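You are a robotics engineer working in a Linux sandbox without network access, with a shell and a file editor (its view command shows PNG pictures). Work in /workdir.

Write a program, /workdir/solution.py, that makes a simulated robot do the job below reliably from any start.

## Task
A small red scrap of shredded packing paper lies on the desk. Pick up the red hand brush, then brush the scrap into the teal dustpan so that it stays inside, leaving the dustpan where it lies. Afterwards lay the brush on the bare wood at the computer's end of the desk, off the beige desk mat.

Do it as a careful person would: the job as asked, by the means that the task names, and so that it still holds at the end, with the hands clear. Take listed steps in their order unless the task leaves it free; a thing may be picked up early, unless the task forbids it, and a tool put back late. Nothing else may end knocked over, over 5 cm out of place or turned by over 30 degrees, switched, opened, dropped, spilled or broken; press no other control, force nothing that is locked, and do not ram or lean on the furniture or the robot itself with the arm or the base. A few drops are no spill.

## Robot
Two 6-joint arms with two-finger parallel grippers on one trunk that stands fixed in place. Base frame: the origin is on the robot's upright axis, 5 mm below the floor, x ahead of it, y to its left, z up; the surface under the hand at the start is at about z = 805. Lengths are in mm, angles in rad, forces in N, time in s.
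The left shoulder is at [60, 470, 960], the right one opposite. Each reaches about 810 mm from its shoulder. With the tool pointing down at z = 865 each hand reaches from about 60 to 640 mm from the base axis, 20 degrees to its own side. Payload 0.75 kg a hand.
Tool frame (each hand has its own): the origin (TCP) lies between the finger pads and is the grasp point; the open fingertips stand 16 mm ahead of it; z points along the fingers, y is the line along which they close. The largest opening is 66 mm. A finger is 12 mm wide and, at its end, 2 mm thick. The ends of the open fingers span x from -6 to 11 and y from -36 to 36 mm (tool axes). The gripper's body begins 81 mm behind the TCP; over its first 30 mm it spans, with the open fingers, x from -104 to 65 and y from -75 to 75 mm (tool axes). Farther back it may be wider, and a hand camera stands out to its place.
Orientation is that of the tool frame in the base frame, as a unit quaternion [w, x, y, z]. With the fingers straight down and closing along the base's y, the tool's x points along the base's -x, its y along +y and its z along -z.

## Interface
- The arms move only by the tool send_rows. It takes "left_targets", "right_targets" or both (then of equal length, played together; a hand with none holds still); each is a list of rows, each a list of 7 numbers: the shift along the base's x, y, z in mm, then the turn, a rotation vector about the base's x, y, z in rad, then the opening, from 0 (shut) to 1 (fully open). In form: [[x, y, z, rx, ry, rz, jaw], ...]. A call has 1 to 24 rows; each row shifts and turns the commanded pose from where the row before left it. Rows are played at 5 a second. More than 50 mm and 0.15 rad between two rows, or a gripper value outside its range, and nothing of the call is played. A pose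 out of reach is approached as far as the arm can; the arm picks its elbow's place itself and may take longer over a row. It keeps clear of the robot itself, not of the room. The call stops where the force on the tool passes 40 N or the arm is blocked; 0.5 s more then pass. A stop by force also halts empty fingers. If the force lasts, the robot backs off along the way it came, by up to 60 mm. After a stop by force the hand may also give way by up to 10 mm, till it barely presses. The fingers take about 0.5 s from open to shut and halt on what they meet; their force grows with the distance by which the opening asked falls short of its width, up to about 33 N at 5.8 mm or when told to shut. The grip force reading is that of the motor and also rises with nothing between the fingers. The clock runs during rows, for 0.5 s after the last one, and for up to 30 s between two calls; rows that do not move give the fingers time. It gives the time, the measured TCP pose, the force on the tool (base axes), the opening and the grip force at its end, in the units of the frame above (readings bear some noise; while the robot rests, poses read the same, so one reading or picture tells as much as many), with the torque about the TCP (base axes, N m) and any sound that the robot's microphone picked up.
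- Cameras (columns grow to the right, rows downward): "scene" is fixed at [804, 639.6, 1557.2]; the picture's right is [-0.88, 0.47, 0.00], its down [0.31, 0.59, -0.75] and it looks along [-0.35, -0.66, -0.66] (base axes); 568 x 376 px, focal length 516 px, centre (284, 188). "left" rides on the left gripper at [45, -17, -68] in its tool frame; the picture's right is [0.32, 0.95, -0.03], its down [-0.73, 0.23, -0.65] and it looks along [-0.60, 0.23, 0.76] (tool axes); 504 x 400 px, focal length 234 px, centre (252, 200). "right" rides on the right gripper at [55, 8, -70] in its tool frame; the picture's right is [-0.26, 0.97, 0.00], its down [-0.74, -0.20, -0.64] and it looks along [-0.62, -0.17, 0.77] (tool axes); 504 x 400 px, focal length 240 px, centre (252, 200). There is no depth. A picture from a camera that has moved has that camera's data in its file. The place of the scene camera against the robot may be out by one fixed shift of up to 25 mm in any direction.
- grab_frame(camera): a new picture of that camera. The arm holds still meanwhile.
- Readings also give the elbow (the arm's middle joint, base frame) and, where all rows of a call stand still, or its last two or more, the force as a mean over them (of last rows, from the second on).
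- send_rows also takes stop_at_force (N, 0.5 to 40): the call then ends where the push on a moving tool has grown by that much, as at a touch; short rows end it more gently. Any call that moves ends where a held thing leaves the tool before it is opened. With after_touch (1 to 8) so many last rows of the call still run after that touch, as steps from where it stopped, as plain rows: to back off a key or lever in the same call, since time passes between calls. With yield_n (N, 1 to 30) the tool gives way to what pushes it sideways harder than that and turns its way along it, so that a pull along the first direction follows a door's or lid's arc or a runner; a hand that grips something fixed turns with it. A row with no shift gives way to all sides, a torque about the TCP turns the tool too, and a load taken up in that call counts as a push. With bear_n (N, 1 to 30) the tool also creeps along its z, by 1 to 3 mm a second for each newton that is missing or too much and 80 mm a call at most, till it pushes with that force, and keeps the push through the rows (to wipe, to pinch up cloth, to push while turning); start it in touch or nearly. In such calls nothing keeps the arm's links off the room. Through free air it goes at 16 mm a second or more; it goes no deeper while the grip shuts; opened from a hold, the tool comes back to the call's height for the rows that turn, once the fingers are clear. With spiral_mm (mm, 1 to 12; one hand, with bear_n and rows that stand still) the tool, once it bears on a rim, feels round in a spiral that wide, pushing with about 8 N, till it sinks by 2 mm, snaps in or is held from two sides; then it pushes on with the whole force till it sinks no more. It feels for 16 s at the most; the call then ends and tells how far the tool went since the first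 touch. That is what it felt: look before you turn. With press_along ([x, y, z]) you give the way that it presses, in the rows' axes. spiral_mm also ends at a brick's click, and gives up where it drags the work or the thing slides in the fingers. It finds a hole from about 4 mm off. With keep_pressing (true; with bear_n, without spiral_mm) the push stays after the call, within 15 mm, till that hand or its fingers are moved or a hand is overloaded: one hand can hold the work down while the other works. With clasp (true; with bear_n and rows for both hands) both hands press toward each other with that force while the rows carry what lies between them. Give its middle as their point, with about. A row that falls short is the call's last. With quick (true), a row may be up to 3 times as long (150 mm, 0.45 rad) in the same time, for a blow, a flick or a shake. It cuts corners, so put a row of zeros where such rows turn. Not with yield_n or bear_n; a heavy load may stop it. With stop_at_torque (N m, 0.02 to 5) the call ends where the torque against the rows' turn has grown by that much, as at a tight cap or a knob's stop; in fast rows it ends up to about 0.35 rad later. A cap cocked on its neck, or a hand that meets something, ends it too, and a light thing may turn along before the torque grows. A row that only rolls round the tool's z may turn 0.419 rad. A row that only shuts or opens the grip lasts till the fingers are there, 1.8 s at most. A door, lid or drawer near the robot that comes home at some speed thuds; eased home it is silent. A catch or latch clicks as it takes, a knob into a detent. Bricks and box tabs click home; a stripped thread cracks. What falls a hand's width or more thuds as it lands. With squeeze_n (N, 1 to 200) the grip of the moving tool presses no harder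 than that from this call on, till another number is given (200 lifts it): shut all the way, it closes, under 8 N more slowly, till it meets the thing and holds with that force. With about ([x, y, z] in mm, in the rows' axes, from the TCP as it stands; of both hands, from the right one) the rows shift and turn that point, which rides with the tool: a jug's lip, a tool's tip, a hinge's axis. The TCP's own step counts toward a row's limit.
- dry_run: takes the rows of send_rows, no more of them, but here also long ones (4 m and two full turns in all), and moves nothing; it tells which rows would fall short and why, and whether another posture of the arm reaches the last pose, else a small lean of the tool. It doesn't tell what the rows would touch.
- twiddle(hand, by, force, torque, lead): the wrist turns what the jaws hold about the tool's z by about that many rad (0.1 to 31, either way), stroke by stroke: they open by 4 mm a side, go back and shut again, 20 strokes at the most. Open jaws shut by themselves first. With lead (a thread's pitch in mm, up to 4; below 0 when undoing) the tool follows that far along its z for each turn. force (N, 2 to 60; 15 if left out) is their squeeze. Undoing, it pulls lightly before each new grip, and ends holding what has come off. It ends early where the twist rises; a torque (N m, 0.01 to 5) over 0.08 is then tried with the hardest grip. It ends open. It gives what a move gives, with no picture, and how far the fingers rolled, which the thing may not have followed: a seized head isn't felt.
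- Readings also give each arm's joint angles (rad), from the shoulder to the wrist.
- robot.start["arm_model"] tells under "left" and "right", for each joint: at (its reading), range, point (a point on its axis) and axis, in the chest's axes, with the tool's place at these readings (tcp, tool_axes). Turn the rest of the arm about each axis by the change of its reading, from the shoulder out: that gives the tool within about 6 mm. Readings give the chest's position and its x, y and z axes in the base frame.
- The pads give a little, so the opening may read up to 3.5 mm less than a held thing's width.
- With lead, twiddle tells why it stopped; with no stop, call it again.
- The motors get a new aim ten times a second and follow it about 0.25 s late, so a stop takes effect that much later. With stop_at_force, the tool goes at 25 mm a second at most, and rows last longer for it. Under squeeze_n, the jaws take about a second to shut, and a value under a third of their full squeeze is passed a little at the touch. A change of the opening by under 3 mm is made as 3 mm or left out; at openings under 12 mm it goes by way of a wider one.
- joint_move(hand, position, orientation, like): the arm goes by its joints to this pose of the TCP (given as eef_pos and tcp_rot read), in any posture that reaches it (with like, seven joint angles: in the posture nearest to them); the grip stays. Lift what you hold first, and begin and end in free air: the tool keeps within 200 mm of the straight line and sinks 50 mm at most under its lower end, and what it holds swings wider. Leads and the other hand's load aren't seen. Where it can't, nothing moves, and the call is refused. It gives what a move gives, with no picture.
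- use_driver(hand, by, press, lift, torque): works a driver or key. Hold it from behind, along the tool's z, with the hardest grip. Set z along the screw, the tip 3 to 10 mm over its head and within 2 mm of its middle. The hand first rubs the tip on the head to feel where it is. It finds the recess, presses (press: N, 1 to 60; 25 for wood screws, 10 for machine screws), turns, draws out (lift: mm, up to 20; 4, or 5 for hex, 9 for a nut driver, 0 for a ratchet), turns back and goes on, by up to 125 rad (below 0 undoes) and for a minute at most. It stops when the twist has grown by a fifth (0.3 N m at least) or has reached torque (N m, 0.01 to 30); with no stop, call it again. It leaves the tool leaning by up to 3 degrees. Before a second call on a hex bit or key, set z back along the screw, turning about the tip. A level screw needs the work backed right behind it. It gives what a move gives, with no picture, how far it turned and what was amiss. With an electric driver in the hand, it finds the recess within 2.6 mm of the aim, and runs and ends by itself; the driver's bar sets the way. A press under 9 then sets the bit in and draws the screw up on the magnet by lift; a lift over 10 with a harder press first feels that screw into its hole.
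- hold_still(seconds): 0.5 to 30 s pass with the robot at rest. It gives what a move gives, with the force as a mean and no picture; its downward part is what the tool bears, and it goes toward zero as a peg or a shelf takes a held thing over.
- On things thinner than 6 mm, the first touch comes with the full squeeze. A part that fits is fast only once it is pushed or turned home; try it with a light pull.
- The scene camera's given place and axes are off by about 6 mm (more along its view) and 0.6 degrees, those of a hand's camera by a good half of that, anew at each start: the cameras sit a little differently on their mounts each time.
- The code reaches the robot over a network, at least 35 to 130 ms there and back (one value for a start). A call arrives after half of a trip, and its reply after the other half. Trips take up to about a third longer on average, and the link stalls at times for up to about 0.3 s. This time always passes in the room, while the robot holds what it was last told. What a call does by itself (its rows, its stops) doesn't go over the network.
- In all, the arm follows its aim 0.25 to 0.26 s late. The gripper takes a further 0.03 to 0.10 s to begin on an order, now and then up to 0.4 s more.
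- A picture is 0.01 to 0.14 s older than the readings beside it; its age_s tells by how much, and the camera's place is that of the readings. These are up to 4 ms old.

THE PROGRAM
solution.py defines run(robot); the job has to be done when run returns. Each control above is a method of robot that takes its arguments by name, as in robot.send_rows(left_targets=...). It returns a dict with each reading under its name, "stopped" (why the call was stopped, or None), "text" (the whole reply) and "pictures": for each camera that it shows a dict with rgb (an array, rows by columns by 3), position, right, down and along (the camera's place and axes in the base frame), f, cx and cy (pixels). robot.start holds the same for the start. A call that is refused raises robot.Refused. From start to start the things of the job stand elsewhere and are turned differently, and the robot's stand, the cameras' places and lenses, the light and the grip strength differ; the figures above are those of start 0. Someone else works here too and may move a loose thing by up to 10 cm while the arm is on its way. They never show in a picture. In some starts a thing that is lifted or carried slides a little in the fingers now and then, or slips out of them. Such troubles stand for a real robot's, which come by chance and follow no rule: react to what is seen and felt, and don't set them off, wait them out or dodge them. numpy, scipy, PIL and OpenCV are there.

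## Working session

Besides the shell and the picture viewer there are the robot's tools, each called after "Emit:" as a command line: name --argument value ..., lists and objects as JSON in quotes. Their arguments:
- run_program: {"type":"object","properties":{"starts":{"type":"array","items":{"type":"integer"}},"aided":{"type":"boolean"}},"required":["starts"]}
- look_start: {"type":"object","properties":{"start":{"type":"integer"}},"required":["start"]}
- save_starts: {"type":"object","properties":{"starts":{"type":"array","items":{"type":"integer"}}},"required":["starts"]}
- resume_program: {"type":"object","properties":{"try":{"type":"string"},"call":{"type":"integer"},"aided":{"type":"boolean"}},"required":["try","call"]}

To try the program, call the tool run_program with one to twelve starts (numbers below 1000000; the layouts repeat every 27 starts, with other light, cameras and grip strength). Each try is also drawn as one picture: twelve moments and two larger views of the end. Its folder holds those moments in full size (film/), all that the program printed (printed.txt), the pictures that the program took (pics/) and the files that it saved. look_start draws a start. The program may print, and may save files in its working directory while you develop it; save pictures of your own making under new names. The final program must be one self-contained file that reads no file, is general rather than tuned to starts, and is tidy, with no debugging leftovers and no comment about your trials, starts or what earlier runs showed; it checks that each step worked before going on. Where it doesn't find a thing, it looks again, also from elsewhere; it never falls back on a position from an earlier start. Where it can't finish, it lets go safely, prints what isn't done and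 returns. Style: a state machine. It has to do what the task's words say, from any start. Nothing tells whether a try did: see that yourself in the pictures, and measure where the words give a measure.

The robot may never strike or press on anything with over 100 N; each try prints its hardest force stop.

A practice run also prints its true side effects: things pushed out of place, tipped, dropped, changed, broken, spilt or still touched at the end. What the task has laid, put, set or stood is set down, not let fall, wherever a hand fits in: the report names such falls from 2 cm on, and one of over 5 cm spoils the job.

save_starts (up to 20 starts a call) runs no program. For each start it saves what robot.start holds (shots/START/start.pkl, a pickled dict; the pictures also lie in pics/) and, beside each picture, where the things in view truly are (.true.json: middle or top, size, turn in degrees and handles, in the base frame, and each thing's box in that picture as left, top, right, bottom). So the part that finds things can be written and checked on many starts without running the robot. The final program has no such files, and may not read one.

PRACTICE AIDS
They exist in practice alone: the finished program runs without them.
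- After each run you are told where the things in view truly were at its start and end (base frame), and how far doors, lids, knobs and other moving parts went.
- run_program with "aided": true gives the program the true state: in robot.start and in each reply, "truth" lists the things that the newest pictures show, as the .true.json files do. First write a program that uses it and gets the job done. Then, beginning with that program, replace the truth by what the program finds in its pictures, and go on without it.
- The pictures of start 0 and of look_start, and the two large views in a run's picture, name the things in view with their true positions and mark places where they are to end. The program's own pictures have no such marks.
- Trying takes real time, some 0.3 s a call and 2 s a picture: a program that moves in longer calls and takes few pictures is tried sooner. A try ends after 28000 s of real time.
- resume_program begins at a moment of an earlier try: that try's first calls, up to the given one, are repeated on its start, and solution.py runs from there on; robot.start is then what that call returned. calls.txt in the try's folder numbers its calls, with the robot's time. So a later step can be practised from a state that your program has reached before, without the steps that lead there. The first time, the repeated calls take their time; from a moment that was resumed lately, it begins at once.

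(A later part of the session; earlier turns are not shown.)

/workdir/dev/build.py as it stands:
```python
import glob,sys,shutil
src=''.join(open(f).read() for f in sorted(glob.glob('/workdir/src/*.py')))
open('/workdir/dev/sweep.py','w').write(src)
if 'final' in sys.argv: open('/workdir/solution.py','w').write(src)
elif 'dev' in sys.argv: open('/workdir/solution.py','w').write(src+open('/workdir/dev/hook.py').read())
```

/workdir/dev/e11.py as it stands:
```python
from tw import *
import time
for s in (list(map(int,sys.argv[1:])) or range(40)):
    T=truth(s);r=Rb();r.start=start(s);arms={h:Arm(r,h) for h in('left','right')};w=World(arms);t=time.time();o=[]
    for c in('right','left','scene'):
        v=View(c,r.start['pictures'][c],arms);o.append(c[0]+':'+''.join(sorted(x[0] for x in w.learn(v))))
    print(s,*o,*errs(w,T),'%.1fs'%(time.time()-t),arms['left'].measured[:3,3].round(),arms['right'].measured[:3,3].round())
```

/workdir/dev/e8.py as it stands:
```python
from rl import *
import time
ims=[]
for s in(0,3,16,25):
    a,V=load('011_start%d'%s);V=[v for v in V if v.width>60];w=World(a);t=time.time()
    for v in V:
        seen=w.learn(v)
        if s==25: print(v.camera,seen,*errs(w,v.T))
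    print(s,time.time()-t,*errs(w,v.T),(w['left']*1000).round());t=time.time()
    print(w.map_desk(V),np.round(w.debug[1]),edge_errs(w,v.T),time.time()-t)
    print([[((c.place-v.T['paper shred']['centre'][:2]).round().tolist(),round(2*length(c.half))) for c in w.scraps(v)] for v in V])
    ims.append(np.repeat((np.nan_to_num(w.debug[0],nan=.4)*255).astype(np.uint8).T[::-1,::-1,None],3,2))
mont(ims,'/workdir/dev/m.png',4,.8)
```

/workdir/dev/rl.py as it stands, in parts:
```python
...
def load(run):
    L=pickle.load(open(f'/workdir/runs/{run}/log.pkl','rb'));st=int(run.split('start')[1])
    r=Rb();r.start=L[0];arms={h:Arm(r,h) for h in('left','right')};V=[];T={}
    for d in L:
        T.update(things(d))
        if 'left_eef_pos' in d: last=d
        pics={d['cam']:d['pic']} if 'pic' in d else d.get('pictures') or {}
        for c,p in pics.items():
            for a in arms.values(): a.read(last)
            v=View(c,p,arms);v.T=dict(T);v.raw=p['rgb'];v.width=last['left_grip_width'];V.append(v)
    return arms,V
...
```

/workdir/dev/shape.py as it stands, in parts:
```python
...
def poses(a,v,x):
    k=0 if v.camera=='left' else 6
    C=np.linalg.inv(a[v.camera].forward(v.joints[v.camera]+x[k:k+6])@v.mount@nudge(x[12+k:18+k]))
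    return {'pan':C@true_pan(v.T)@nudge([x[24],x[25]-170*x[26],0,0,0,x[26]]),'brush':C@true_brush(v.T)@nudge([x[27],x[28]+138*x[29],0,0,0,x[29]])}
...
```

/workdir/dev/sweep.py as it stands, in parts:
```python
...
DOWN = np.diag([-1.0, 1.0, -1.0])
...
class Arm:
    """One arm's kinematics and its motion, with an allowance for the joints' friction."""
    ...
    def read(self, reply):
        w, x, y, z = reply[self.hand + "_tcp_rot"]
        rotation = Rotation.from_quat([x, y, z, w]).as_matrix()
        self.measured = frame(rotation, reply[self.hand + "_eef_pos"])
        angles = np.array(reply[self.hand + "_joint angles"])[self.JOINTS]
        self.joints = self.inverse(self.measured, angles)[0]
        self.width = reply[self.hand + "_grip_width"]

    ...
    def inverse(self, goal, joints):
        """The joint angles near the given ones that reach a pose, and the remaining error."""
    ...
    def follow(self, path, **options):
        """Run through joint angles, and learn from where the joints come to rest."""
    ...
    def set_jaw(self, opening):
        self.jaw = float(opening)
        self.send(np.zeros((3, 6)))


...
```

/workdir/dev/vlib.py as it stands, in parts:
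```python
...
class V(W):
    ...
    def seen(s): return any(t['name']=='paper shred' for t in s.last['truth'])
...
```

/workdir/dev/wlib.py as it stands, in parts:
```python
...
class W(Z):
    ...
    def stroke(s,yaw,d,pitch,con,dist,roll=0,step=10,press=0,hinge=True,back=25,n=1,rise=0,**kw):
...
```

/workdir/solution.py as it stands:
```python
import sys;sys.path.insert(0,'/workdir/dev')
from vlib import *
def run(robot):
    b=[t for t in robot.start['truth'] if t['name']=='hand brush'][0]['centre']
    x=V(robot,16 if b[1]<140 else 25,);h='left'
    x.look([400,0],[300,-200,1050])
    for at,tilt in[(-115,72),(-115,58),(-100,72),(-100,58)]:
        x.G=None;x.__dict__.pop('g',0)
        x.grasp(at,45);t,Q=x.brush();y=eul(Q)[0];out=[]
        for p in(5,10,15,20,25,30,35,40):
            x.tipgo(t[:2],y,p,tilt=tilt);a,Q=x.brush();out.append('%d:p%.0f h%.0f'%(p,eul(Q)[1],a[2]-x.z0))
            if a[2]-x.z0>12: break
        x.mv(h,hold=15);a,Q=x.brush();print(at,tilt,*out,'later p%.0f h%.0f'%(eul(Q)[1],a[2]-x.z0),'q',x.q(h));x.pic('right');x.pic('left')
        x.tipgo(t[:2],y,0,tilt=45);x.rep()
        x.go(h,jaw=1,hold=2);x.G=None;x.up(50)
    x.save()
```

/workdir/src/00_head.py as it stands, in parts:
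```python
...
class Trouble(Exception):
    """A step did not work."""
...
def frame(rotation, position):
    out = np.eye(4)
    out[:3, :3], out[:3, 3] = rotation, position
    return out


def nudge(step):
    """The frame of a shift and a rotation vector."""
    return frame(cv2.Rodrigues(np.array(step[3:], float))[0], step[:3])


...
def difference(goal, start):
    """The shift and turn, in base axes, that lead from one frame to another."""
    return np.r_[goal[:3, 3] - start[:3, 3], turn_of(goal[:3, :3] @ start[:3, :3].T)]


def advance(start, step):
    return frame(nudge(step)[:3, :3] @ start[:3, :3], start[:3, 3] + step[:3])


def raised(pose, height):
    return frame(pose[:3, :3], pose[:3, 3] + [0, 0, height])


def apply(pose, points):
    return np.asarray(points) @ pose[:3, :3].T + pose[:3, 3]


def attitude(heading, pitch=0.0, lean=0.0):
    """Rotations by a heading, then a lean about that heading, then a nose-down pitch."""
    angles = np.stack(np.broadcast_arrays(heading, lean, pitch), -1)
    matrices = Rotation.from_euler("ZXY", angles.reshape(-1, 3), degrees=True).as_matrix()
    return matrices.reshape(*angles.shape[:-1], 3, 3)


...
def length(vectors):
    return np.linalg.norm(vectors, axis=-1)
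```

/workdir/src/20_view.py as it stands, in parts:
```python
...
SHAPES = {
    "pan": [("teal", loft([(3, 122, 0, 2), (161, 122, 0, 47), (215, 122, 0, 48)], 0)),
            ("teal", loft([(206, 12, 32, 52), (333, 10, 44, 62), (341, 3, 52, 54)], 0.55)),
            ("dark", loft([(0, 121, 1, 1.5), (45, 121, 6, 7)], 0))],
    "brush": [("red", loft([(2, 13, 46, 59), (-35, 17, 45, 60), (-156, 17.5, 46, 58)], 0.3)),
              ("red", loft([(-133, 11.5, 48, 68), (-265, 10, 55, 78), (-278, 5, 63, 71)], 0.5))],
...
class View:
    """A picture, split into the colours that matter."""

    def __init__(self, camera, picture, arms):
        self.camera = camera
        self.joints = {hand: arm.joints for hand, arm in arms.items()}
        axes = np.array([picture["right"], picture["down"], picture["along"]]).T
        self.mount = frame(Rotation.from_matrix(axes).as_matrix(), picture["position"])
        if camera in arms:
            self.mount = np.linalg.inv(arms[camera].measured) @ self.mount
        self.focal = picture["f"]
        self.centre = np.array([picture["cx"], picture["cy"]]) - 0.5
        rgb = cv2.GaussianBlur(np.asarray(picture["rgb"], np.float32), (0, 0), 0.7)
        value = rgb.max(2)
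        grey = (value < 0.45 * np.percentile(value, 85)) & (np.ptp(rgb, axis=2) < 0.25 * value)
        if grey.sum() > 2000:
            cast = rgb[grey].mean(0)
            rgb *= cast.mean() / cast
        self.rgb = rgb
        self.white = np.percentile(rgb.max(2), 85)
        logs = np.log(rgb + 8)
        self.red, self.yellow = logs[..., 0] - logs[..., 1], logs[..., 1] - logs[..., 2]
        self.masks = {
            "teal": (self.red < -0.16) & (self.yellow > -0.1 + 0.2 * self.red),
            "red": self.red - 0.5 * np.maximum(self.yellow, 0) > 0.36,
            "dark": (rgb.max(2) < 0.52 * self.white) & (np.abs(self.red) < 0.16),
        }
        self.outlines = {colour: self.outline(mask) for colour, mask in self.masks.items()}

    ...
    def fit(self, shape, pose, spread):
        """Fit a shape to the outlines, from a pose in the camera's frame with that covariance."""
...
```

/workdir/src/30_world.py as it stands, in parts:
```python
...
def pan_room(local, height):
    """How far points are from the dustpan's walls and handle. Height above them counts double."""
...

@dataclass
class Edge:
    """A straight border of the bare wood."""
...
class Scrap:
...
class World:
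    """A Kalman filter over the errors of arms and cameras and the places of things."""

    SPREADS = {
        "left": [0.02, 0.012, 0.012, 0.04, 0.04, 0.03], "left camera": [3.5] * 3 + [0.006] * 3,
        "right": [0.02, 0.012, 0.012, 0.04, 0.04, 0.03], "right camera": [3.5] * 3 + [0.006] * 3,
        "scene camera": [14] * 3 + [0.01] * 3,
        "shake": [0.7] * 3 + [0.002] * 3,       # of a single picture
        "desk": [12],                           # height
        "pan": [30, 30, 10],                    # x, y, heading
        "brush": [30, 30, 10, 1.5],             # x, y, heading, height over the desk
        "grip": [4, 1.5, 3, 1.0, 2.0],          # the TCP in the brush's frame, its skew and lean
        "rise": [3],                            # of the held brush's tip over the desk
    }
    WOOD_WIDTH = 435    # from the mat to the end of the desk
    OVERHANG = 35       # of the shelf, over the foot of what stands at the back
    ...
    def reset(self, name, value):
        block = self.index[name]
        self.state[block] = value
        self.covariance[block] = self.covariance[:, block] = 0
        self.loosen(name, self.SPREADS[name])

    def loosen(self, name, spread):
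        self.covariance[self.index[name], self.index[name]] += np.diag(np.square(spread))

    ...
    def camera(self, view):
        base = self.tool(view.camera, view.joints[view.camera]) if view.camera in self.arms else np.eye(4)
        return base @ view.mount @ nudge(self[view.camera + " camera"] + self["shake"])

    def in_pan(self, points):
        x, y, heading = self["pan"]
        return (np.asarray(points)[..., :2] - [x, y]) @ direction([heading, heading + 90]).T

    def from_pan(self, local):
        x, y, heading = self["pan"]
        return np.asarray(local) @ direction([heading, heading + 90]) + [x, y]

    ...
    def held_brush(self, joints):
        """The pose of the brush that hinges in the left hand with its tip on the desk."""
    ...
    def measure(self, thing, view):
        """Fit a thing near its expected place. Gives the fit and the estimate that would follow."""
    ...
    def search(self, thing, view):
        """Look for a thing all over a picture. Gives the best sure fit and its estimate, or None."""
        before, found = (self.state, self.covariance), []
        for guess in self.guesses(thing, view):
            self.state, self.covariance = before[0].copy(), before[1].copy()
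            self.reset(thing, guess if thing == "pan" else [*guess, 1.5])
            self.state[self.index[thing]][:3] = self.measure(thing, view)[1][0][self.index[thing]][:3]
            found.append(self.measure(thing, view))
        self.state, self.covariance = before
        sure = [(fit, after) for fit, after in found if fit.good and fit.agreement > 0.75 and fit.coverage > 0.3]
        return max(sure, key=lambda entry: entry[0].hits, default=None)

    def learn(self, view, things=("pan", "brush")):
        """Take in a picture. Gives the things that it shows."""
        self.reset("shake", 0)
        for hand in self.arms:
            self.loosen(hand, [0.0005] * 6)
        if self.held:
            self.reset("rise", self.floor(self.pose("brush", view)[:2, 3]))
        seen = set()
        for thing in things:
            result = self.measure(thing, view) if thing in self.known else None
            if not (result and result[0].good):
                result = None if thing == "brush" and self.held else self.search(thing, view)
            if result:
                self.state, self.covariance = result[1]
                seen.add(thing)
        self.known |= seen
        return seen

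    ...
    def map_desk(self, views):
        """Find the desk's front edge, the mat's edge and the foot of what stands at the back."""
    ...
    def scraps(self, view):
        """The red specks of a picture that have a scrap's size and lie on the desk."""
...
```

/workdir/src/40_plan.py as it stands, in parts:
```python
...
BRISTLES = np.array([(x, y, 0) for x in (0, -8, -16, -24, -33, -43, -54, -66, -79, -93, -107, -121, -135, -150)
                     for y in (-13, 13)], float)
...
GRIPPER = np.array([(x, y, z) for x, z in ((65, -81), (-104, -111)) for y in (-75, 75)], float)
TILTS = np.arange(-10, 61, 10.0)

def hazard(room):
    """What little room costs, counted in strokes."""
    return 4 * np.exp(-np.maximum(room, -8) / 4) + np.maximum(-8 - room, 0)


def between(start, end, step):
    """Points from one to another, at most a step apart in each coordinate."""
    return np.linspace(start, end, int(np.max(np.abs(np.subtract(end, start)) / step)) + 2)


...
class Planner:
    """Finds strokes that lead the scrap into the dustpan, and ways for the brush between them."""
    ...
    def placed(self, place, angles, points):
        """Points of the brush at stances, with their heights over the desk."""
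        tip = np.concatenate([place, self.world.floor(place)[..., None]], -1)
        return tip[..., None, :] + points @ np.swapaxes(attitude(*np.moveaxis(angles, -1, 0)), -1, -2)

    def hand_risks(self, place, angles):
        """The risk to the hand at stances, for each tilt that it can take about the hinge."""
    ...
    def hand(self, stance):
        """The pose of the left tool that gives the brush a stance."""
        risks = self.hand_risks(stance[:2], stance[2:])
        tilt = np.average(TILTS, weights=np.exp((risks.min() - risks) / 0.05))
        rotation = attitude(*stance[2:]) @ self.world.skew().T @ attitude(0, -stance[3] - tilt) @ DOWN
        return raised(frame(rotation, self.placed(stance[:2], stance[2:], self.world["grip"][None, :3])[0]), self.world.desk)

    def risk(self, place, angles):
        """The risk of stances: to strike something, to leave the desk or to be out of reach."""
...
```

View /workdir/dev/m.png

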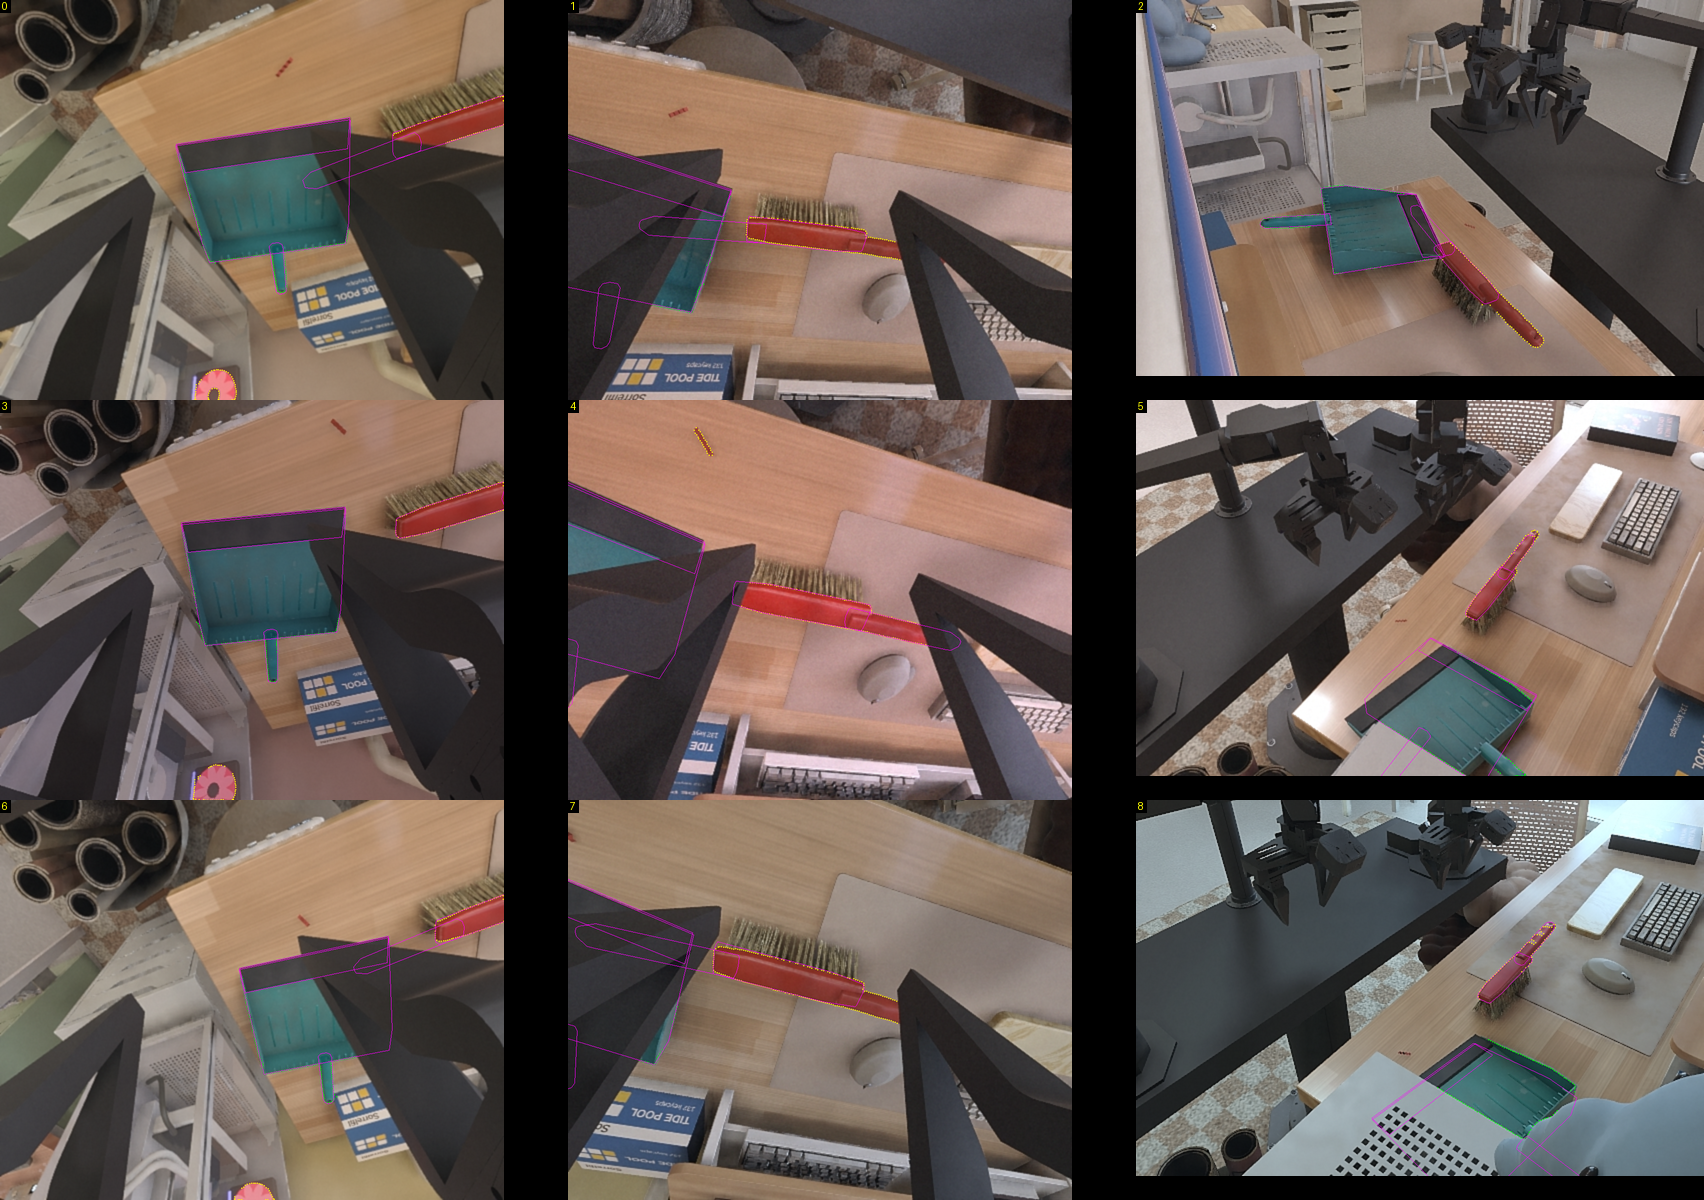

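```bash
cd /workdir && python - <<'E'
p='src/30_world.py';s=open(p).read()
s=s.replace('''        "scene camera": [14] * 3 + [0.01] * 3,
''','')
s=s.replace('''        base = self.tool(view.camera, view.joints[view.camera]) if view.camera in self.arms else np.eye(4)
        return base @ view.mount @ nudge(self[view.camera + " camera"] + self["shake"])
''','''        tool = self.tool(view.hand, view.joints[view.hand])
        return tool @ view.mount @ nudge(self[view.hand + " camera"] + self["shake"])
''')
s=s.replace("fit.agreement > 0.75 and fit.coverage > 0.3]","fit.agreement > 0.85 and fit.coverage > 0.4]")
s=s.replace('''            result = self.measure(thing, view) if thing in self.known else None
            if not (result and result[0].good):
                result = None if thing == "brush" and self.held else self.search(thing, view)
            if result:
                self.state, self.covariance = result[1]
                seen.add(thing)
''','''            fit, after = self.measure(thing, view) if thing in self.known else (None, None)
            good = fit is not None and fit.good
            if not (good and fit.agreement > 0.9 and fit.surprise < 4.5 or thing == "brush" and self.held):
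                rival, elsewhere = self.search(thing, view)
                if rival and (not good or rival.hits > 1.1 * fit.hits or rival.surprise < fit.surprise - 3):
                    good, after = True, elsewhere
            if good:
                self.state, self.covariance = after
                seen.add(thing)
''')
s=s.replace("key=lambda entry: entry[0].hits, default=None)","key=lambda entry: entry[0].hits, default=(None, None))")
s=s.replace("Gives the best sure fit and its estimate, or None.","Gives the best sure fit, if any, and its estimate.")
open(p,'w').write(s)
p='src/20_view.py';s=open(p).read()
s=s.replace('''    def __init__(self, camera, picture, arms):
        self.camera = camera
        self.joints = {hand: arm.joints for hand, arm in arms.items()}
''','''    def __init__(self, hand, picture, arms):
        self.hand = hand
        self.joints = {name: arm.joints for name, arm in arms.items()}
''').replace('''        self.mount = frame(Rotation.from_matrix(axes).as_matrix(), picture["position"])
        if camera in arms:
            self.mount = np.linalg.inv(arms[camera].measured) @ self.mount
''','''        self.mount = np.linalg.inv(arms[hand].measured) @ frame(Rotation.from_matrix(axes).as_matrix(), picture["position"])
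''').replace('"""A picture, split','"""A picture of a hand\'s camera, split')
open(p,'w').write(s)
E
cat >> src/40_plan.py <<'E'

    def transfer(self, start, goal, scrap):
        """Stances that drag the brush from one to another, round the scrap and the dustpan's walls."""
        world = self.world
        corners = np.array([start[:2], goal[:2], world.from_pan([0, 0])]) - goal[:2]
        xs, ys = (goal[k] + 10 * np.arange(corners[:, k].min() // 10 - 9, corners[:, k].max() // 10 + 11) for k in (0, 1))
        places = np.stack(np.meshgrid(xs, ys, indexing="ij"), -1)
        layers = [start[3:], (max(start[3], 17), start[4] / 2), (28, 0), (max(goal[3], 17), goal[4] / 2), goal[3:]]
        angles = np.array([[(heading, *layer) for layer in layers] for heading in np.arange(goal[2] % 10 - 120, 30, 10)])
        cost = np.zeros(places.shape[:2] + angles.shape[:2])
        for k, fan in enumerate(angles):
            bristles = self.placed(places[:, :, None], fan, BRISTLES)
            room = np.maximum(length(bristles[..., :2] - scrap.place) - 16, 3 * (bristles[..., 2] - 12)).min(-1)
            cost[:, :, k] = self.risk(places[:, :, None], fan) + hazard(room / 2)
        cost += np.maximum(5 - world.mat.room(places), 0)[..., None, None] / 20

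        def node_of(stance, layer):
            return (*(np.abs(ticks - value).argmin() for ticks, value in zip((xs, ys, angles[:, 0, 0]), stance)), layer)

        node, last = node_of(start, 0), node_of(goal, len(layers) - 1)
        steps = 0.25 * length((np.stack(np.indices((3, 3, 3, 3)), -1) - 1) * [1, 1, 1.5, 1])
        to_go = np.full(cost.shape, np.inf)
        to_go[last] = 0
        while True:
            better = cost + ndimage.grey_erosion(to_go, structure=-steps, mode="nearest")
            if not (better < np.minimum(to_go, to_go[node])).any():
                break
            to_go = np.minimum(to_go, better)
        padded, path = np.pad(to_go, 1, constant_values=np.inf), [start]
        while node != last:
            around = padded[tuple(slice(k, k + 3) for k in node)] + steps
            node = tuple(np.add(node, np.unravel_index(around.argmin(), around.shape)) - 1)
            path.append(np.r_[places[node[:2]], angles[node[2:]]])
        return [*ndimage.uniform_filter1d(np.array(path), 3, axis=0, mode="nearest")[1:-1], goal]

    def resting_place(self):
        """The stance on the bare wood in which the brush is best clear of everything."""
        world = self.world
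        ticks = np.arange(-330, 331, 10.0)
        places = world.from_pan([105, 0]) + np.stack(np.meshgrid(ticks, ticks), -1).reshape(-1, 1, 2)
        angles = np.array([(heading, 0, 0) for heading in np.arange(-105, 21, 3.0)])
        body = self.placed(places, angles, np.linspace([0, 0, 0], [-278, 0, 0], 12))
        local = world.in_pan(body)
        ramp = length(local - np.clip(local, [0, -122], [200, 122]))
        rooms = (np.minimum(pan_room(local, 0), ramp) - 24, world.mat.room(body) - 40, world.front.room(body) - 35,
                 world.end.room(body) - 45, world.back.room(body) - 40)
        cost = sum(hazard(room.min(-1) / 2) for room in rooms) + self.hand_risks(places, angles).min(-1)
        place, heading = np.unravel_index(cost.argmin(), cost.shape)
        return np.r_[places[place, 0], angles[heading]]

    def viewpoints(self, target, mount, stance, left_tools):
        """Poses of the right tool from which its camera sees a place, the best first.

        The brush will be in that stance, and the left tool will pass through those poses.
        """
        world = self.world
        now = world.tool("right", world.arms["right"].aim)
        spot = np.r_[target, world.desk]
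        brush = self.placed(stance[:2], stance[2:], np.array([(x, 0, z) for x in range(0, -280, -20) for z in (15, 50)]))
        brush = brush + [0, 0, world.desk]
        marks = np.vstack([apply(world.pose("pan"), SHAPES["pan"][0][1]), brush[1:16:2]])
        left = np.vstack([apply(tool, BULK[:, :3]) for tool in left_tools])
        radii = np.tile(BULK[:, 3], len(left_tools))
        last = slice(-len(BULK), None)

        def crowding(tool, count):
            return hazard(((length(apply(tool, BULK[:, None, :3]) - left) - radii - BULK[:, 3:])[:, :count].min() - 15) / 2)

        def cost(tool):
            camera, bulk = tool @ mount, apply(tool, BULK[:, :3])
            sight = spot + np.outer(np.arange(8, 240, 8) / (camera[2, 3] - spot[2]), camera[:3, 3] - spot)
            free = min(pan_room(world.in_pan(sight), sight[:, 2] - spot[2]).min() - 2,
                       length(sight[:, None] - brush).min() - 18, (length(sight[:, None] - left[last]) - radii[last]).min())
            points = apply(np.linalg.inv(camera), np.vstack([spot, marks]))
            x, y = (points[:, :2] / np.maximum(points[:, 2:], 10)).T
            margin = np.min([1 - np.abs(x), 0.8 - np.abs(y), np.maximum(-0.3 - y, 0.3 - np.abs(x - 0.1))], 0)
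            rooms = (self.REACH - length(apply(tool, [0, 0, -Arm.WRIST]) - world.arms["right"].shoulder) - 10,
                     (world.end.room(bulk) + 45 - BULK[:, 3]).min(), (world.shelf.room(bulk) - BULK[:, 3]).min(),
                     max(free, 0), max(60 * margin[0], -2))
            step = difference(tool, now)
            on_the_way = max(crowding(advance(now, share * step), len(BULK)) for share in (0.25, 0.5, 0.75))
            return (sum(map(hazard, rooms)) + 3 * crowding(tool, None) + 3 * on_the_way + length(points[0]) / 150
                    + 2 * (margin[1:] < 0).mean() + length(step[3:]) / 5 + 0.3 * (length(step) > 1))

        tools = [now]
        for heading in range(-60, 151, 30):
            for tilt in (-30, -15, 0, 15):
                for height in (235, 310):
                    rotation = attitude(heading, -tilt) @ DOWN
                    tools.append(aimed(rotation, mount, spot, height))
        return sorted(tools, key=cost)

E
python - <<'E'
p='/workdir/src/40_plan.py';s=open(p).read()
s=s.replace('''TILTS = np''','''BULK = np.array([(0, 0, -20, 45), (0, 0, -110, 85), (-115, 0, -115, 60), (0, 0, -200, 60)], float)   # balls round a hand
TILTS = np''')
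s=s.replace('''@dataclass
class Stroke''','''def aimed(rotation, mount, spot, height):
    """The tool pose at a height over a spot that puts the spot above the fingers in the picture."""
    lens, ray = rotation @ mount[:3, 3], rotation @ mount[:3, :3] @ [0.05, -0.35, 1]
    return frame(rotation, spot + ray * (height + lens[2]) / ray[2] - lens)


@dataclass
class Stroke''')
open(p,'w').write(s)
E
cat > src/50_job.py <<'E'

# ---------------------------------------------------------------- the job

class Job:
    """The state machine. Each state is a method that returns the next one."""

    HEAD_GRIP = ((-105, 0, 55), 10, (30, 40))       # place on the brush, tilt of the tool, expected opening
    HANDLE_GRIP = ((-253, 0, 64), 25, (16, 26))

    def __init__(self, robot):
        self.robot = robot
        self.arms = {hand: Arm(robot, hand) for hand in ("left", "right")}
        self.left = self.arms["left"]
        self.world = World(self.arms)
        self.planner = Planner(self.world)
        self.views = [View(hand, robot.start["pictures"][hand], self.arms) for hand in self.arms]
        self.mounts = {view.hand: view.mount for view in self.views}
        self.scrap = self.stroke = None
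        self.strokes_left = 30

    # -- moving and looking

    def tool(self, hand):
        return self.world.tool(hand, self.arms[hand].aim)

    def move(self, hand, poses, speed=35):
        arm, offset = self.arms[hand], self.world[hand]
        pose, joints, path = self.tool(hand), arm.aim + offset, []
        for goal in poses:
            for part in between(np.zeros(6), difference(goal, pose), [speed] * 3 + [0.12] * 3)[1:]:
                joints, miss = arm.inverse(advance(pose, part), joints)
                if miss > 3:
                    raise Trouble(f"a pose is out of the {hand} arm's reach")
                path.append(joints - offset)
            pose = goal
        arm.follow(path)

    def settle(self, pose, speed=20):
        """Bring the left tool closely to a pose."""
        for _ in range(4):
            self.move("left", [pose], speed)
            if length(difference(pose, self.world.tool("left", self.left.joints))[:3]) < 3:
                break

    def stance(self):
        pose = self.world.held_brush(self.left.aim) if self.world.held else self.world.pose("brush")
        heading, lean, pitch = Rotation.from_matrix(pose[:3, :3]).as_euler("ZXY", degrees=True)
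        return np.r_[pose[:2, 3], heading, pitch, lean]

    def drag(self, stances, speed=35):
        self.move("left", [self.planner.hand(stance) for stance in stances], speed)
        low, high = self.HANDLE_GRIP[2]
        if not low < self.left.width < high:
            raise Trouble("the brush has slipped")

    def look(self, hand):
        """Take a picture and learn from it. Gives the things that it shows."""
        self.views.append(View(hand, self.robot.grab_frame(camera=hand)["pictures"][hand], self.arms))
        return self.world.learn(self.views[-1])

    def look_at(self, hand, place, heading, tilt=0, height=235):
        rotation = attitude(heading, -tilt) @ DOWN
        self.move(hand, [aimed(rotation, self.mounts[hand], np.r_[place[:2], self.world.desk], height)])
        return self.look(hand)

    def watch(self, place, stances=(), choice=0):
        """Bring the right camera to where it sees a place and is out of the way of the brush's next stances."""
        tools = [self.tool("left"), *map(self.planner.hand, stances)]
        stance = stances[-1] if len(stances) else self.stance()
        pose = self.planner.viewpoints(place, self.mounts["right"], stance, tools)[choice]
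        if not np.allclose(pose, self.tool("right")):
            self.move("right", [pose])

    def sighting(self):
        """The scrap as the newest picture shows it, or None."""
        found = self.world.scraps(self.views[-1])
        return min(found, default=None, key=lambda scrap: abs(length(scrap.half) - 12) + (
            length(scrap.place - self.scrap.place) / 40 if self.scrap else 0))

    def grasp(self, place, tilt, widths):
        """Close the left hand on the standing brush, looking again on the way down."""
        def pose():
            return self.world.pose("brush") @ frame(attitude(0, -tilt) @ DOWN, place)

        for _ in range(4):
            expected = pose()
            self.move("left", [raised(expected, 70)])
            if "brush" not in self.look("left"):
                raise Trouble("the brush is not where it was")
            if length(difference(pose(), expected)[:3]) < 12:
                break
        self.settle(pose())
        self.left.set_jaw(0)
        if not widths[0] < self.left.width < widths[1]:
            raise Trouble("the fingers missed the brush")

    def release(self):
        self.left.set_jaw(1)
        self.world.loosen("brush", [8, 8, 3, 1])
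        self.move("left", [raised(self.tool("left"), 70)], 20)

    # -- states

    def survey(self):
        world = self.world
        for view in self.views:
            world.learn(view)
        if world.known != {"pan", "brush"}:
            raise Trouble("the dustpan and the brush are not both in sight")
        middle = world.from_pan([105, 0])
        self.look_at("left", apply(world.pose("brush"), [-140, 0, 0]), -20)
        self.look_at("right", middle + [-130, 60], 45, -10)
        self.look_at("right", middle + [90, 60], 20, 15)
        self.look_at("left", apply(world.pose("brush"), [-60, 0, 0]), -85, 10)
        if not world.map_desk(self.views):
            raise Trouble("the edges of the bare wood are not in sight")
        for view in self.views:
            self.scrap = max(world.scraps(view), key=lambda scrap: length(scrap.half), default=self.scrap)
        return self.pick_up

    def pick_up(self):
        """Lift the brush by its head and stand it clear of the dustpan, ready for the working grip."""
        self.grasp(*self.HEAD_GRIP)
        brush, tool = self.world.pose("brush"), self.tool("left")
        shift = -brush[:3, 0] * np.clip(self.world.mat.room(brush[:2, 3]) - 55, 0, 40)
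        goal = advance(tool, np.r_[shift, 0, 0, 0])
        self.move("left", [raised(tool, 30), raised(goal, 30)], 15)
        self.settle(goal, 8)
        self.world["brush"][:2] += shift[:2]
        self.release()
        return self.take_handle

    def take_handle(self):
        self.grasp(*self.HANDLE_GRIP)
        tcp = (np.linalg.inv(self.world.pose("brush")) @ self.world.tool("left", self.left.joints))[:3, 3]
        self.world.reset("grip", [tcp[0], 0, tcp[2], 0, 0])
        self.world.held = True
        self.drag([np.r_[self.stance()[:3], 10, 0]], 15)
        return self.find_scrap

    def find_scrap(self):
        for choice in range(4):
            self.watch(self.scrap.place, choice=2 * choice)
            self.look("right")
            scrap = self.sighting()
            if scrap:
                break
        else:
            raise Trouble("the scrap is not in sight")
        self.scrap = scrap
        if self.stroke and length(scrap.place - self.stroke.target) > 25:
            self.planner.failures.append(self.stroke)
        self.stroke = None
        depth, across = self.world.in_pan(scrap.place)
        return self.lay_down if 76 < depth < 200 and abs(across) < 95 else self.approach

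    def approach(self):
        if not self.strokes_left:
            return self.lay_down
        self.strokes_left -= 1
        self.stroke = stroke = self.planner.route(self.scrap)[1][0]
        path = self.planner.transfer(self.stance(), stroke.start, self.scrap)
        # With the brush on its heel for a moment, bent front bristles spring straight.
        rest = np.r_[stroke.start[:3], -1, 0]
        if self.planner.risk(rest[:2], rest[2:]) < 1.5:
            path += [rest, rest, stroke.start]
        self.watch(self.scrap.place, [*between(stroke.start, stroke.end, 40), *path])
        self.drag(path)
        return self.sweep

    def sweep(self):
        self.look("right")
        scrap = self.sighting() or self.scrap
        shift = np.r_[scrap.place - self.scrap.place, 0, 0, 0]
        if length(shift) > 10:
            self.scrap = scrap
            return self.approach
        start, end = self.stroke.start + shift, self.stroke.end
        self.drag([start])
        self.drag(between(start, end, 18), 30)
        self.drag([end + (start - end) * 30 / length(start - end)], 20)
        self.scrap = Scrap(self.stroke.target, scrap.half)
        return self.find_scrap

    def lay_down(self):
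        rest = self.planner.resting_place()
        path = self.planner.transfer(self.stance(), rest + [0, 0, 0, 3, 0], self.scrap)
        self.watch(self.scrap.place, path)
        self.drag(path)
        self.drag([rest + [0, 0, 0, -1.5, 0]] * 2, 6)
        self.settle(self.planner.hand(rest), 6)
        self.world.held = False
        self.world.reset("brush", [*rest[:3], 0])
        self.release()
        return self.inspect

    def inspect(self):
        self.move("left", [raised(self.tool("left"), 60)])
        self.look("left")
        return None


def run(robot):
    job = Job(robot)
    state = job.survey
    while state:
        state = state()
E
cat > dev/hook.py <<'E'


# ======== development hook ========
import sys
sys.path.insert(0, '/workdir/dev')
import spy
run = spy.wrap(globals())
E
cat > dev/spy.py <<'E'
"wraps the program for development: logs replies, prints comparisons with the truth"
import pickle,time,traceback,os
import numpy as np
def wrap(G):
    real=G['run'];Job=G['Job'];World=G['World'];Planner=G['Planner']
    L=[];T={};out=[];J={}
    i=lambda v:' '.join('%d'%round(float(k)) for k in np.ravel(v))
    def say(*a): out.append(' '.join(map(str,a)))
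    def note(o):
        tr=o.get('truth') or []
        if isinstance(tr,dict): tr=tr['things']
        for t in tr: T[t['name']+('_top' if 'top' in t else '')]=t
        if 't' in o: J['t']=o['t']
    class R:
        def __init__(s,r): s.r=r;s.start=r.start;s.Refused=r.Refused;L.append(dict(r.start));note(r.start)
        def __getattr__(s,n):
            f=getattr(s.r,n)
            def g(**k):
                o=f(**k);d={a:b for a,b in o.items() if a!='pictures'};d['call']=(n,k)
                if n=='grab_frame': d['cam']=k['camera'];d['pic']=dict(o['pictures'][k['camera']])
                L.append(d);note(o)
                if o.get('stopped'): say('   STOP',len(L)-1,o['stopped'][:150])
                return o
            return g
    def tpan():
        P=T['dustpan'];return np.r_[P['centre'][:2]+171.5*G['direction'](P['yaw']),P['yaw']+180]
    def rel(p):
        x,y,h=tpan();return (np.array(p[:2])-[x,y])@G['direction']([h,h+90]).T
    def status(job):
        w=job.world;s=''
        if 'dustpan' in T and 'paper shred' in T:
            J.setdefault('p0',np.r_[T['dustpan']['centre'][:2],T['dustpan']['yaw']]);S=T['paper shred']
            s+=' TRUE S[%s a%d t%d] dpan[%s]'%(i(rel(S['centre'])),(S['yaw']-tpan()[2])%180,S['tilt'],i(G['wrap'](np.r_[T['dustpan']['centre'][:2],T['dustpan']['yaw']]-J['p0'])))
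            if 'hand brush' in T and 'brush' in w.known and 'pan' in w.known:
                B=T['hand brush'];P=w.pose('brush');c=G['apply'](P,[-138,0,39])
                s+=' berr[%s z%d y%.1f]'%(i(w.in_pan(c)-rel(B['centre'])),round(c[2]-w.desk-B['centre'][2]+T['standing desk right end_top']['top'][2]),G['wrap'](G['bearing'](P[:,0])-w['pan'][2]-B['yaw']+tpan()[2]))
        return s
    def state(n):
        f=getattr(Job,n)
        def g(job):
            J['job']=job;say('%s @%d t%d'%(n.upper(),len(L)-1,J.get('t',0)))
            try: r=f(job)
            except G['Trouble'] as e: say('   TROUBLE',e,status(job));raise
            w=job.world
            if n in('find_scrap','sweep','approach','survey','inspect','lay_down','take_handle'): say('   ->',('S[%s]'%i(w.in_pan(job.scrap.place)) if job.scrap else ''),status(job),('grip['+i(w['grip'])+'] w%.1f'%job.left.width if w.held else ''))
            return r
        g.__name__=n;setattr(Job,n,g)
    names=list(Job.__dict__);
    for n in names[names.index('survey'):]:
        if callable(Job.__dict__[n]) and not n.startswith('_'): state(n)
    m=World.measure;srch=World.search;ln=World.learn
    def learn(w,v,*a):
        pre={t:m(w,t,v)[0] for t in sorted(w.known)};J['s']=[];r=ln(w,v,*a)
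        say('    pic',len(L)-1,v.hand[0],''.join(sorted(x[0] for x in r)),*['%s(%d %.2f %.1f)'%(t[0],f.hits,f.agreement,f.surprise) for t,f in pre.items()],*J['s'],*(['sc[%s L%d]'%(i(w.in_pan(c.place)),2*G['length'](c.half)) for c in w.scraps(v)] if w.mat else []))
        return r
    def search(w,t,v):
        r=srch(w,t,v)
        if r[0]: J['s'].append('found-%s(%d %.2f %.1f)'%(t[0],r[0].hits,r[0].agreement,r[0].surprise))
        return r
    World.learn=learn;World.search=search
    rt=Planner.route
    def route(p,s):
        t=time.time();c,ch=rt(p,s);ST=G['STYLES']
        say('    plan %.1f %.1fs'%(c,time.time()-t),*['| phi%d h%d p%d a%d ->[%s]'%(ST[k.style,0],k.start[2],k.start[3],ST[k.style,3],i(p.world.in_pan(k.target))) for k in ch[:1]],'+%d'%(len(ch)-1))
        return c,ch
    Planner.route=route
    def run(robot):
        try: real(R(robot))
        except BaseException: say(traceback.format_exc()[-700:])
        finally:
            pickle.dump(L,open('log.pkl','wb'));open('spy.txt','w').write('\n'.join(out)+'\n')
            print('strokes',sum(l.startswith('SWEEP') for l in out),'troubles',sum('TROUBLE' in l for l in out),'t',J.get('t'));print(out[-1])
    return run
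E
sed -i 's/v.camera/v.hand/' dev/e8.py; sed -i "s/for c,p in pics.items():/for c,p in pics.items():\n            if c=='scene': continue/" dev/rl.py; sed -i "s/('right','left','scene')/('left','right')/" dev/e11.py
python dev/build.py dev && cd dev && python e11.py | cut -c1-90
```

```text
0 l:b r:p [ 4.3 -4.1 -0.8  0.6] [-1.2 -5.3 -2.4  0.1] 0.7s [ 331.  126. 1019.] [ 324. -143
1 l:b r:b [ 0.6 -7.4 -0.3 -2.6] 0.7s [ 262.  124. 1076.] [ 277.  -85. 1066.]
2 l:b r:bp [ 5.5 12.3 -0.4  2.4] [-2.   4.2 -2.3 -1.2] 0.7s [ 366.  203. 1033.] [ 323. -14
3 l:b r:bp [-0.9  4.3 -1.3  0.2] [ 0.3 -6.3 -2.7 -0. ] 0.5s [ 346.   76. 1016.] [ 298. -19
4 l:b r:bp [-1.2  3.1 -0.6 -0.2] [ 0.6  5.4 -2.3 -0.8] 0.6s [ 333.  122. 1013.] [ 314. -16
5 l:b r:bp [ 0.4 -1.9 -5.4 -1.8] [  4.5 -11.   -6.7  -1.7] 0.7s [ 345.   80. 1020.] [ 263.
6 l:b r:p [-13.1   5.8  -3.7   5. ] [ 2.1  5.6 -5.1  0.9] 0.6s [ 279.   80. 1070.] [ 399. 
7 l:b r: [ 0.8 -1.   2.7 -0.8] 0.7s [ 312.  167. 1062.] [ 335. -116. 1033.]
8 l:b r:bp [ 3.8 -1.2 -5.8 -0.5] [ 2.1 -2.  -7.3 -0.8] 0.5s [ 332.  123. 1043.] [ 302. -18
9 l:b r:bp [-15.8  -3.2  -8.7  -0.6] [-14.3  -2.2 -10.2  -0.4] 0.7s [ 277.   86. 1062.] [ 
10 l:b r:p [-2.8  3.1 -0.9 -0. ] [-1.3 -2.1 -1.3 -1.6] 0.5s [ 320.  153. 1038.] [ 325. -14
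11 l:b r:p [-7.8  5.6  0.6  3.6] [ 8.5 15.5 -1.   0.3] 0.7s [ 342.   92. 1012.] [ 369. -29
12 l:b r:p [0.7 6.4 1.7 1.5] [-3.6 -6.8  0.3 -1. ] 0.5s [ 330.  129. 1008.] [ 329. -131. 1
13 l:b r:bp [ 3.5 -2.7  1.9  0. ] [ 5.3 -2.5  0.  -0.1] 0.5s [ 283.   64. 1055.] [ 344. -2
14 l:b r:p [1.5 7.1 1.9 0.3] [8.5 3.1 1.3 2.6] 0.7s [ 343.   89. 1005.] [ 360. -214. 1066.
15 l:b r:p [-2.2  5.8 -0.7  1.1] [ 6.5  7.2 -1.3  0.8] 0.7s [ 334.  118. 1011.] [ 385. -22
16 l:b r:p [-11.5 -10.3  -2.5  -1.8] [-0.8  3.4 -2.9  1.5] 0.6s [ 340.  101. 1019.] [ 313.
17 l:b r:p [-10.8  13.7  -3.6   0.2] [ 2.3  1.2 -5.2 -0.5] 0.6s [ 269.  111. 1064.] [ 318.
18 l:b r:p [-12.2   0.5   1.3  -4.7] [-10.1  -3.6  -0.   -2. ] 0.7s [ 368.  199. 1028.] [ 
19 l:bp r:p [ 5.9  5.5  1.7 -0.4] [ 5.2  0.4  0.4 -0.4] 0.6s [ 284.   60. 1065.] [ 399. -3
20 l:b r:p [-3.7  4.7 -1.6 -0.7] [-6.6 -8.8 -3.2 -1.6] 0.7s [ 318.  158. 1083.] [ 311. -17
21 l:b r:bp [-1.4  2.9  0.8 -1.6] [ 1.7  1.1 -0.6 -1.5] 0.6s [ 338.  107. 1013.] [ 315. -1
22 l:b r:p [16.5 -8.1  1.6 -2.2] [5.6 4.9 0.  2.4] 0.7s [ 279.   79. 1084.] [ 362. -210. 1
23 l:bp r:p [ -5.3 -17.5  -0.1  -2.3] [ 8.1 -8.4 -1.2 -2.8] 0.6s [ 281.   73. 1086.] [ 267
24 l:b r:p [-7.1 29.2  5.5  5. ] [  0.9 -13.5   4.2  -8.5] 0.7s [ 317.  158. 1069.] [ 332.
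25 l:b r:bp [ -4.1 -12.5   1.8  -1.6] [ 1.4 -2.1  0.4 -1.7] 0.5s [ 346.   80. 1018.] [ 298
26 l:b r:p [3.1 2.  0.6 0.8] [-2.3  5.2 -0.9  5.5] 0.7s [ 343.   88. 1019.] [ 365. -204. 1
27 l:b r:p [ 3.5  0.  -1.6  0.9] [-6.1 -4.8 -2.9  0.5] 0.5s [ 335.  115. 1019.] [ 322. -14
28 l:b r:p [25.1 -8.2  4.  -2. ] [ 4.1 -3.8  2.4 -2.5] 0.6s [ 367.  200. 1017.] [ 332. -12
29 l:b r:p [-4.9 30.7  0.3  5.1] [ 3.7  0.9 -1.4 -2.5] 0.7s [ 312.  168. 1087.] [ 327. -13
30 l:b r:p [-0.6  6.7  0.7 -0. ] [ 4.7 -0.6 -0.8 -0.2] 0.6s [ 275.   92. 1092.] [ 306. -18
31 l:b r:p [ 2.2 -2.  -2.4 -3.9] [ 1.  11.6 -3.9  0.8] 0.7s [ 337.  109. 1032.] [ 328. -13
32 l:b r:p [-10.    9.7  -2.6  -1.9] [11.  -5.6 -4.1 -0.7] 0.8s [ 330.  128. 1022.] [ 395.
33 l:b r:bp [ 2.9 -1.3 -4.1  2.6] [-6.7  1.  -5.6  0.4] 0.7s [ 346.   80. 1015.] [ 352. -2
34 l:b r: [ 2.9 -2.1  1.7 -0.8] 0.7s [ 308.  175. 1106.] [ 334. -116. 1007.]
35 l:b r:p [-10.7   3.5  -7.1   1.3] [ -1.1 -13.5  -8.6  -1.4] 0.7s [ 272.  102. 1060.] [ 
36 l:b r:p [-2.8 -5.  -4.8 -3.4] [-7.  -5.7 -6.3  2.4] 0.6s [ 264.  121. 1071.] [ 329. -12
37 l:b r:p [-2.2  4.1  0.3  0.2] [-10.1  -6.2  -0.   -1.3] 0.5s [ 328.  132. 1014.] [ 271.
38 l:b r:p [-11.5  16.5   2.4   3.3] [9.7 8.3 0.9 0.9] 0.6s [ 279.   83. 1074.] [ 356. -22
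39 l:b r:p [ 2.5  4.9 -0.3  1.7] [ 6.8 -6.6 -1.9 -0.2] 0.7s [ 336.  111. 1007.] [ 359. -21
```

```bash
cd /workdir && python - <<'E'
p='src/50_job.py';s=open(p).read()
s=s.replace('''        if world.known != {"pan", "brush"}:
            raise Trouble("the dustpan and the brush are not both in sight")
        middle = world.from_pan([105, 0])
        self.look_at("left", apply(world.pose("brush"), [-140, 0, 0]), -20)
''','''        self.locate("left", "brush")
        self.look_at("left", apply(world.pose("brush"), [-140, 0, 0]), -20)
        self.locate("right", "pan")
        middle = world.from_pan([105, 0])
''')
s=s.replace('''    def watch(self''','''    def locate(self, hand, thing):
        """Look over that hand's side of the desk until a thing has been found."""
        side = 1 if hand == "left" else -1
        for ahead, aside, heading in ((460, 130, 0), (420, 220, 10), (520, 170, 20), (400, 120, 30)):
            if thing not in self.world.known:
                self.look_at(hand, [ahead, side * aside], -side * heading, 0, 270)
        if thing not in self.world.known:
            raise Trouble(f"the {thing} is not in sight")

    def watch(self''')
open(p,'w').write(s)
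E
python dev/build.py dev
```

```text
(no output)
```

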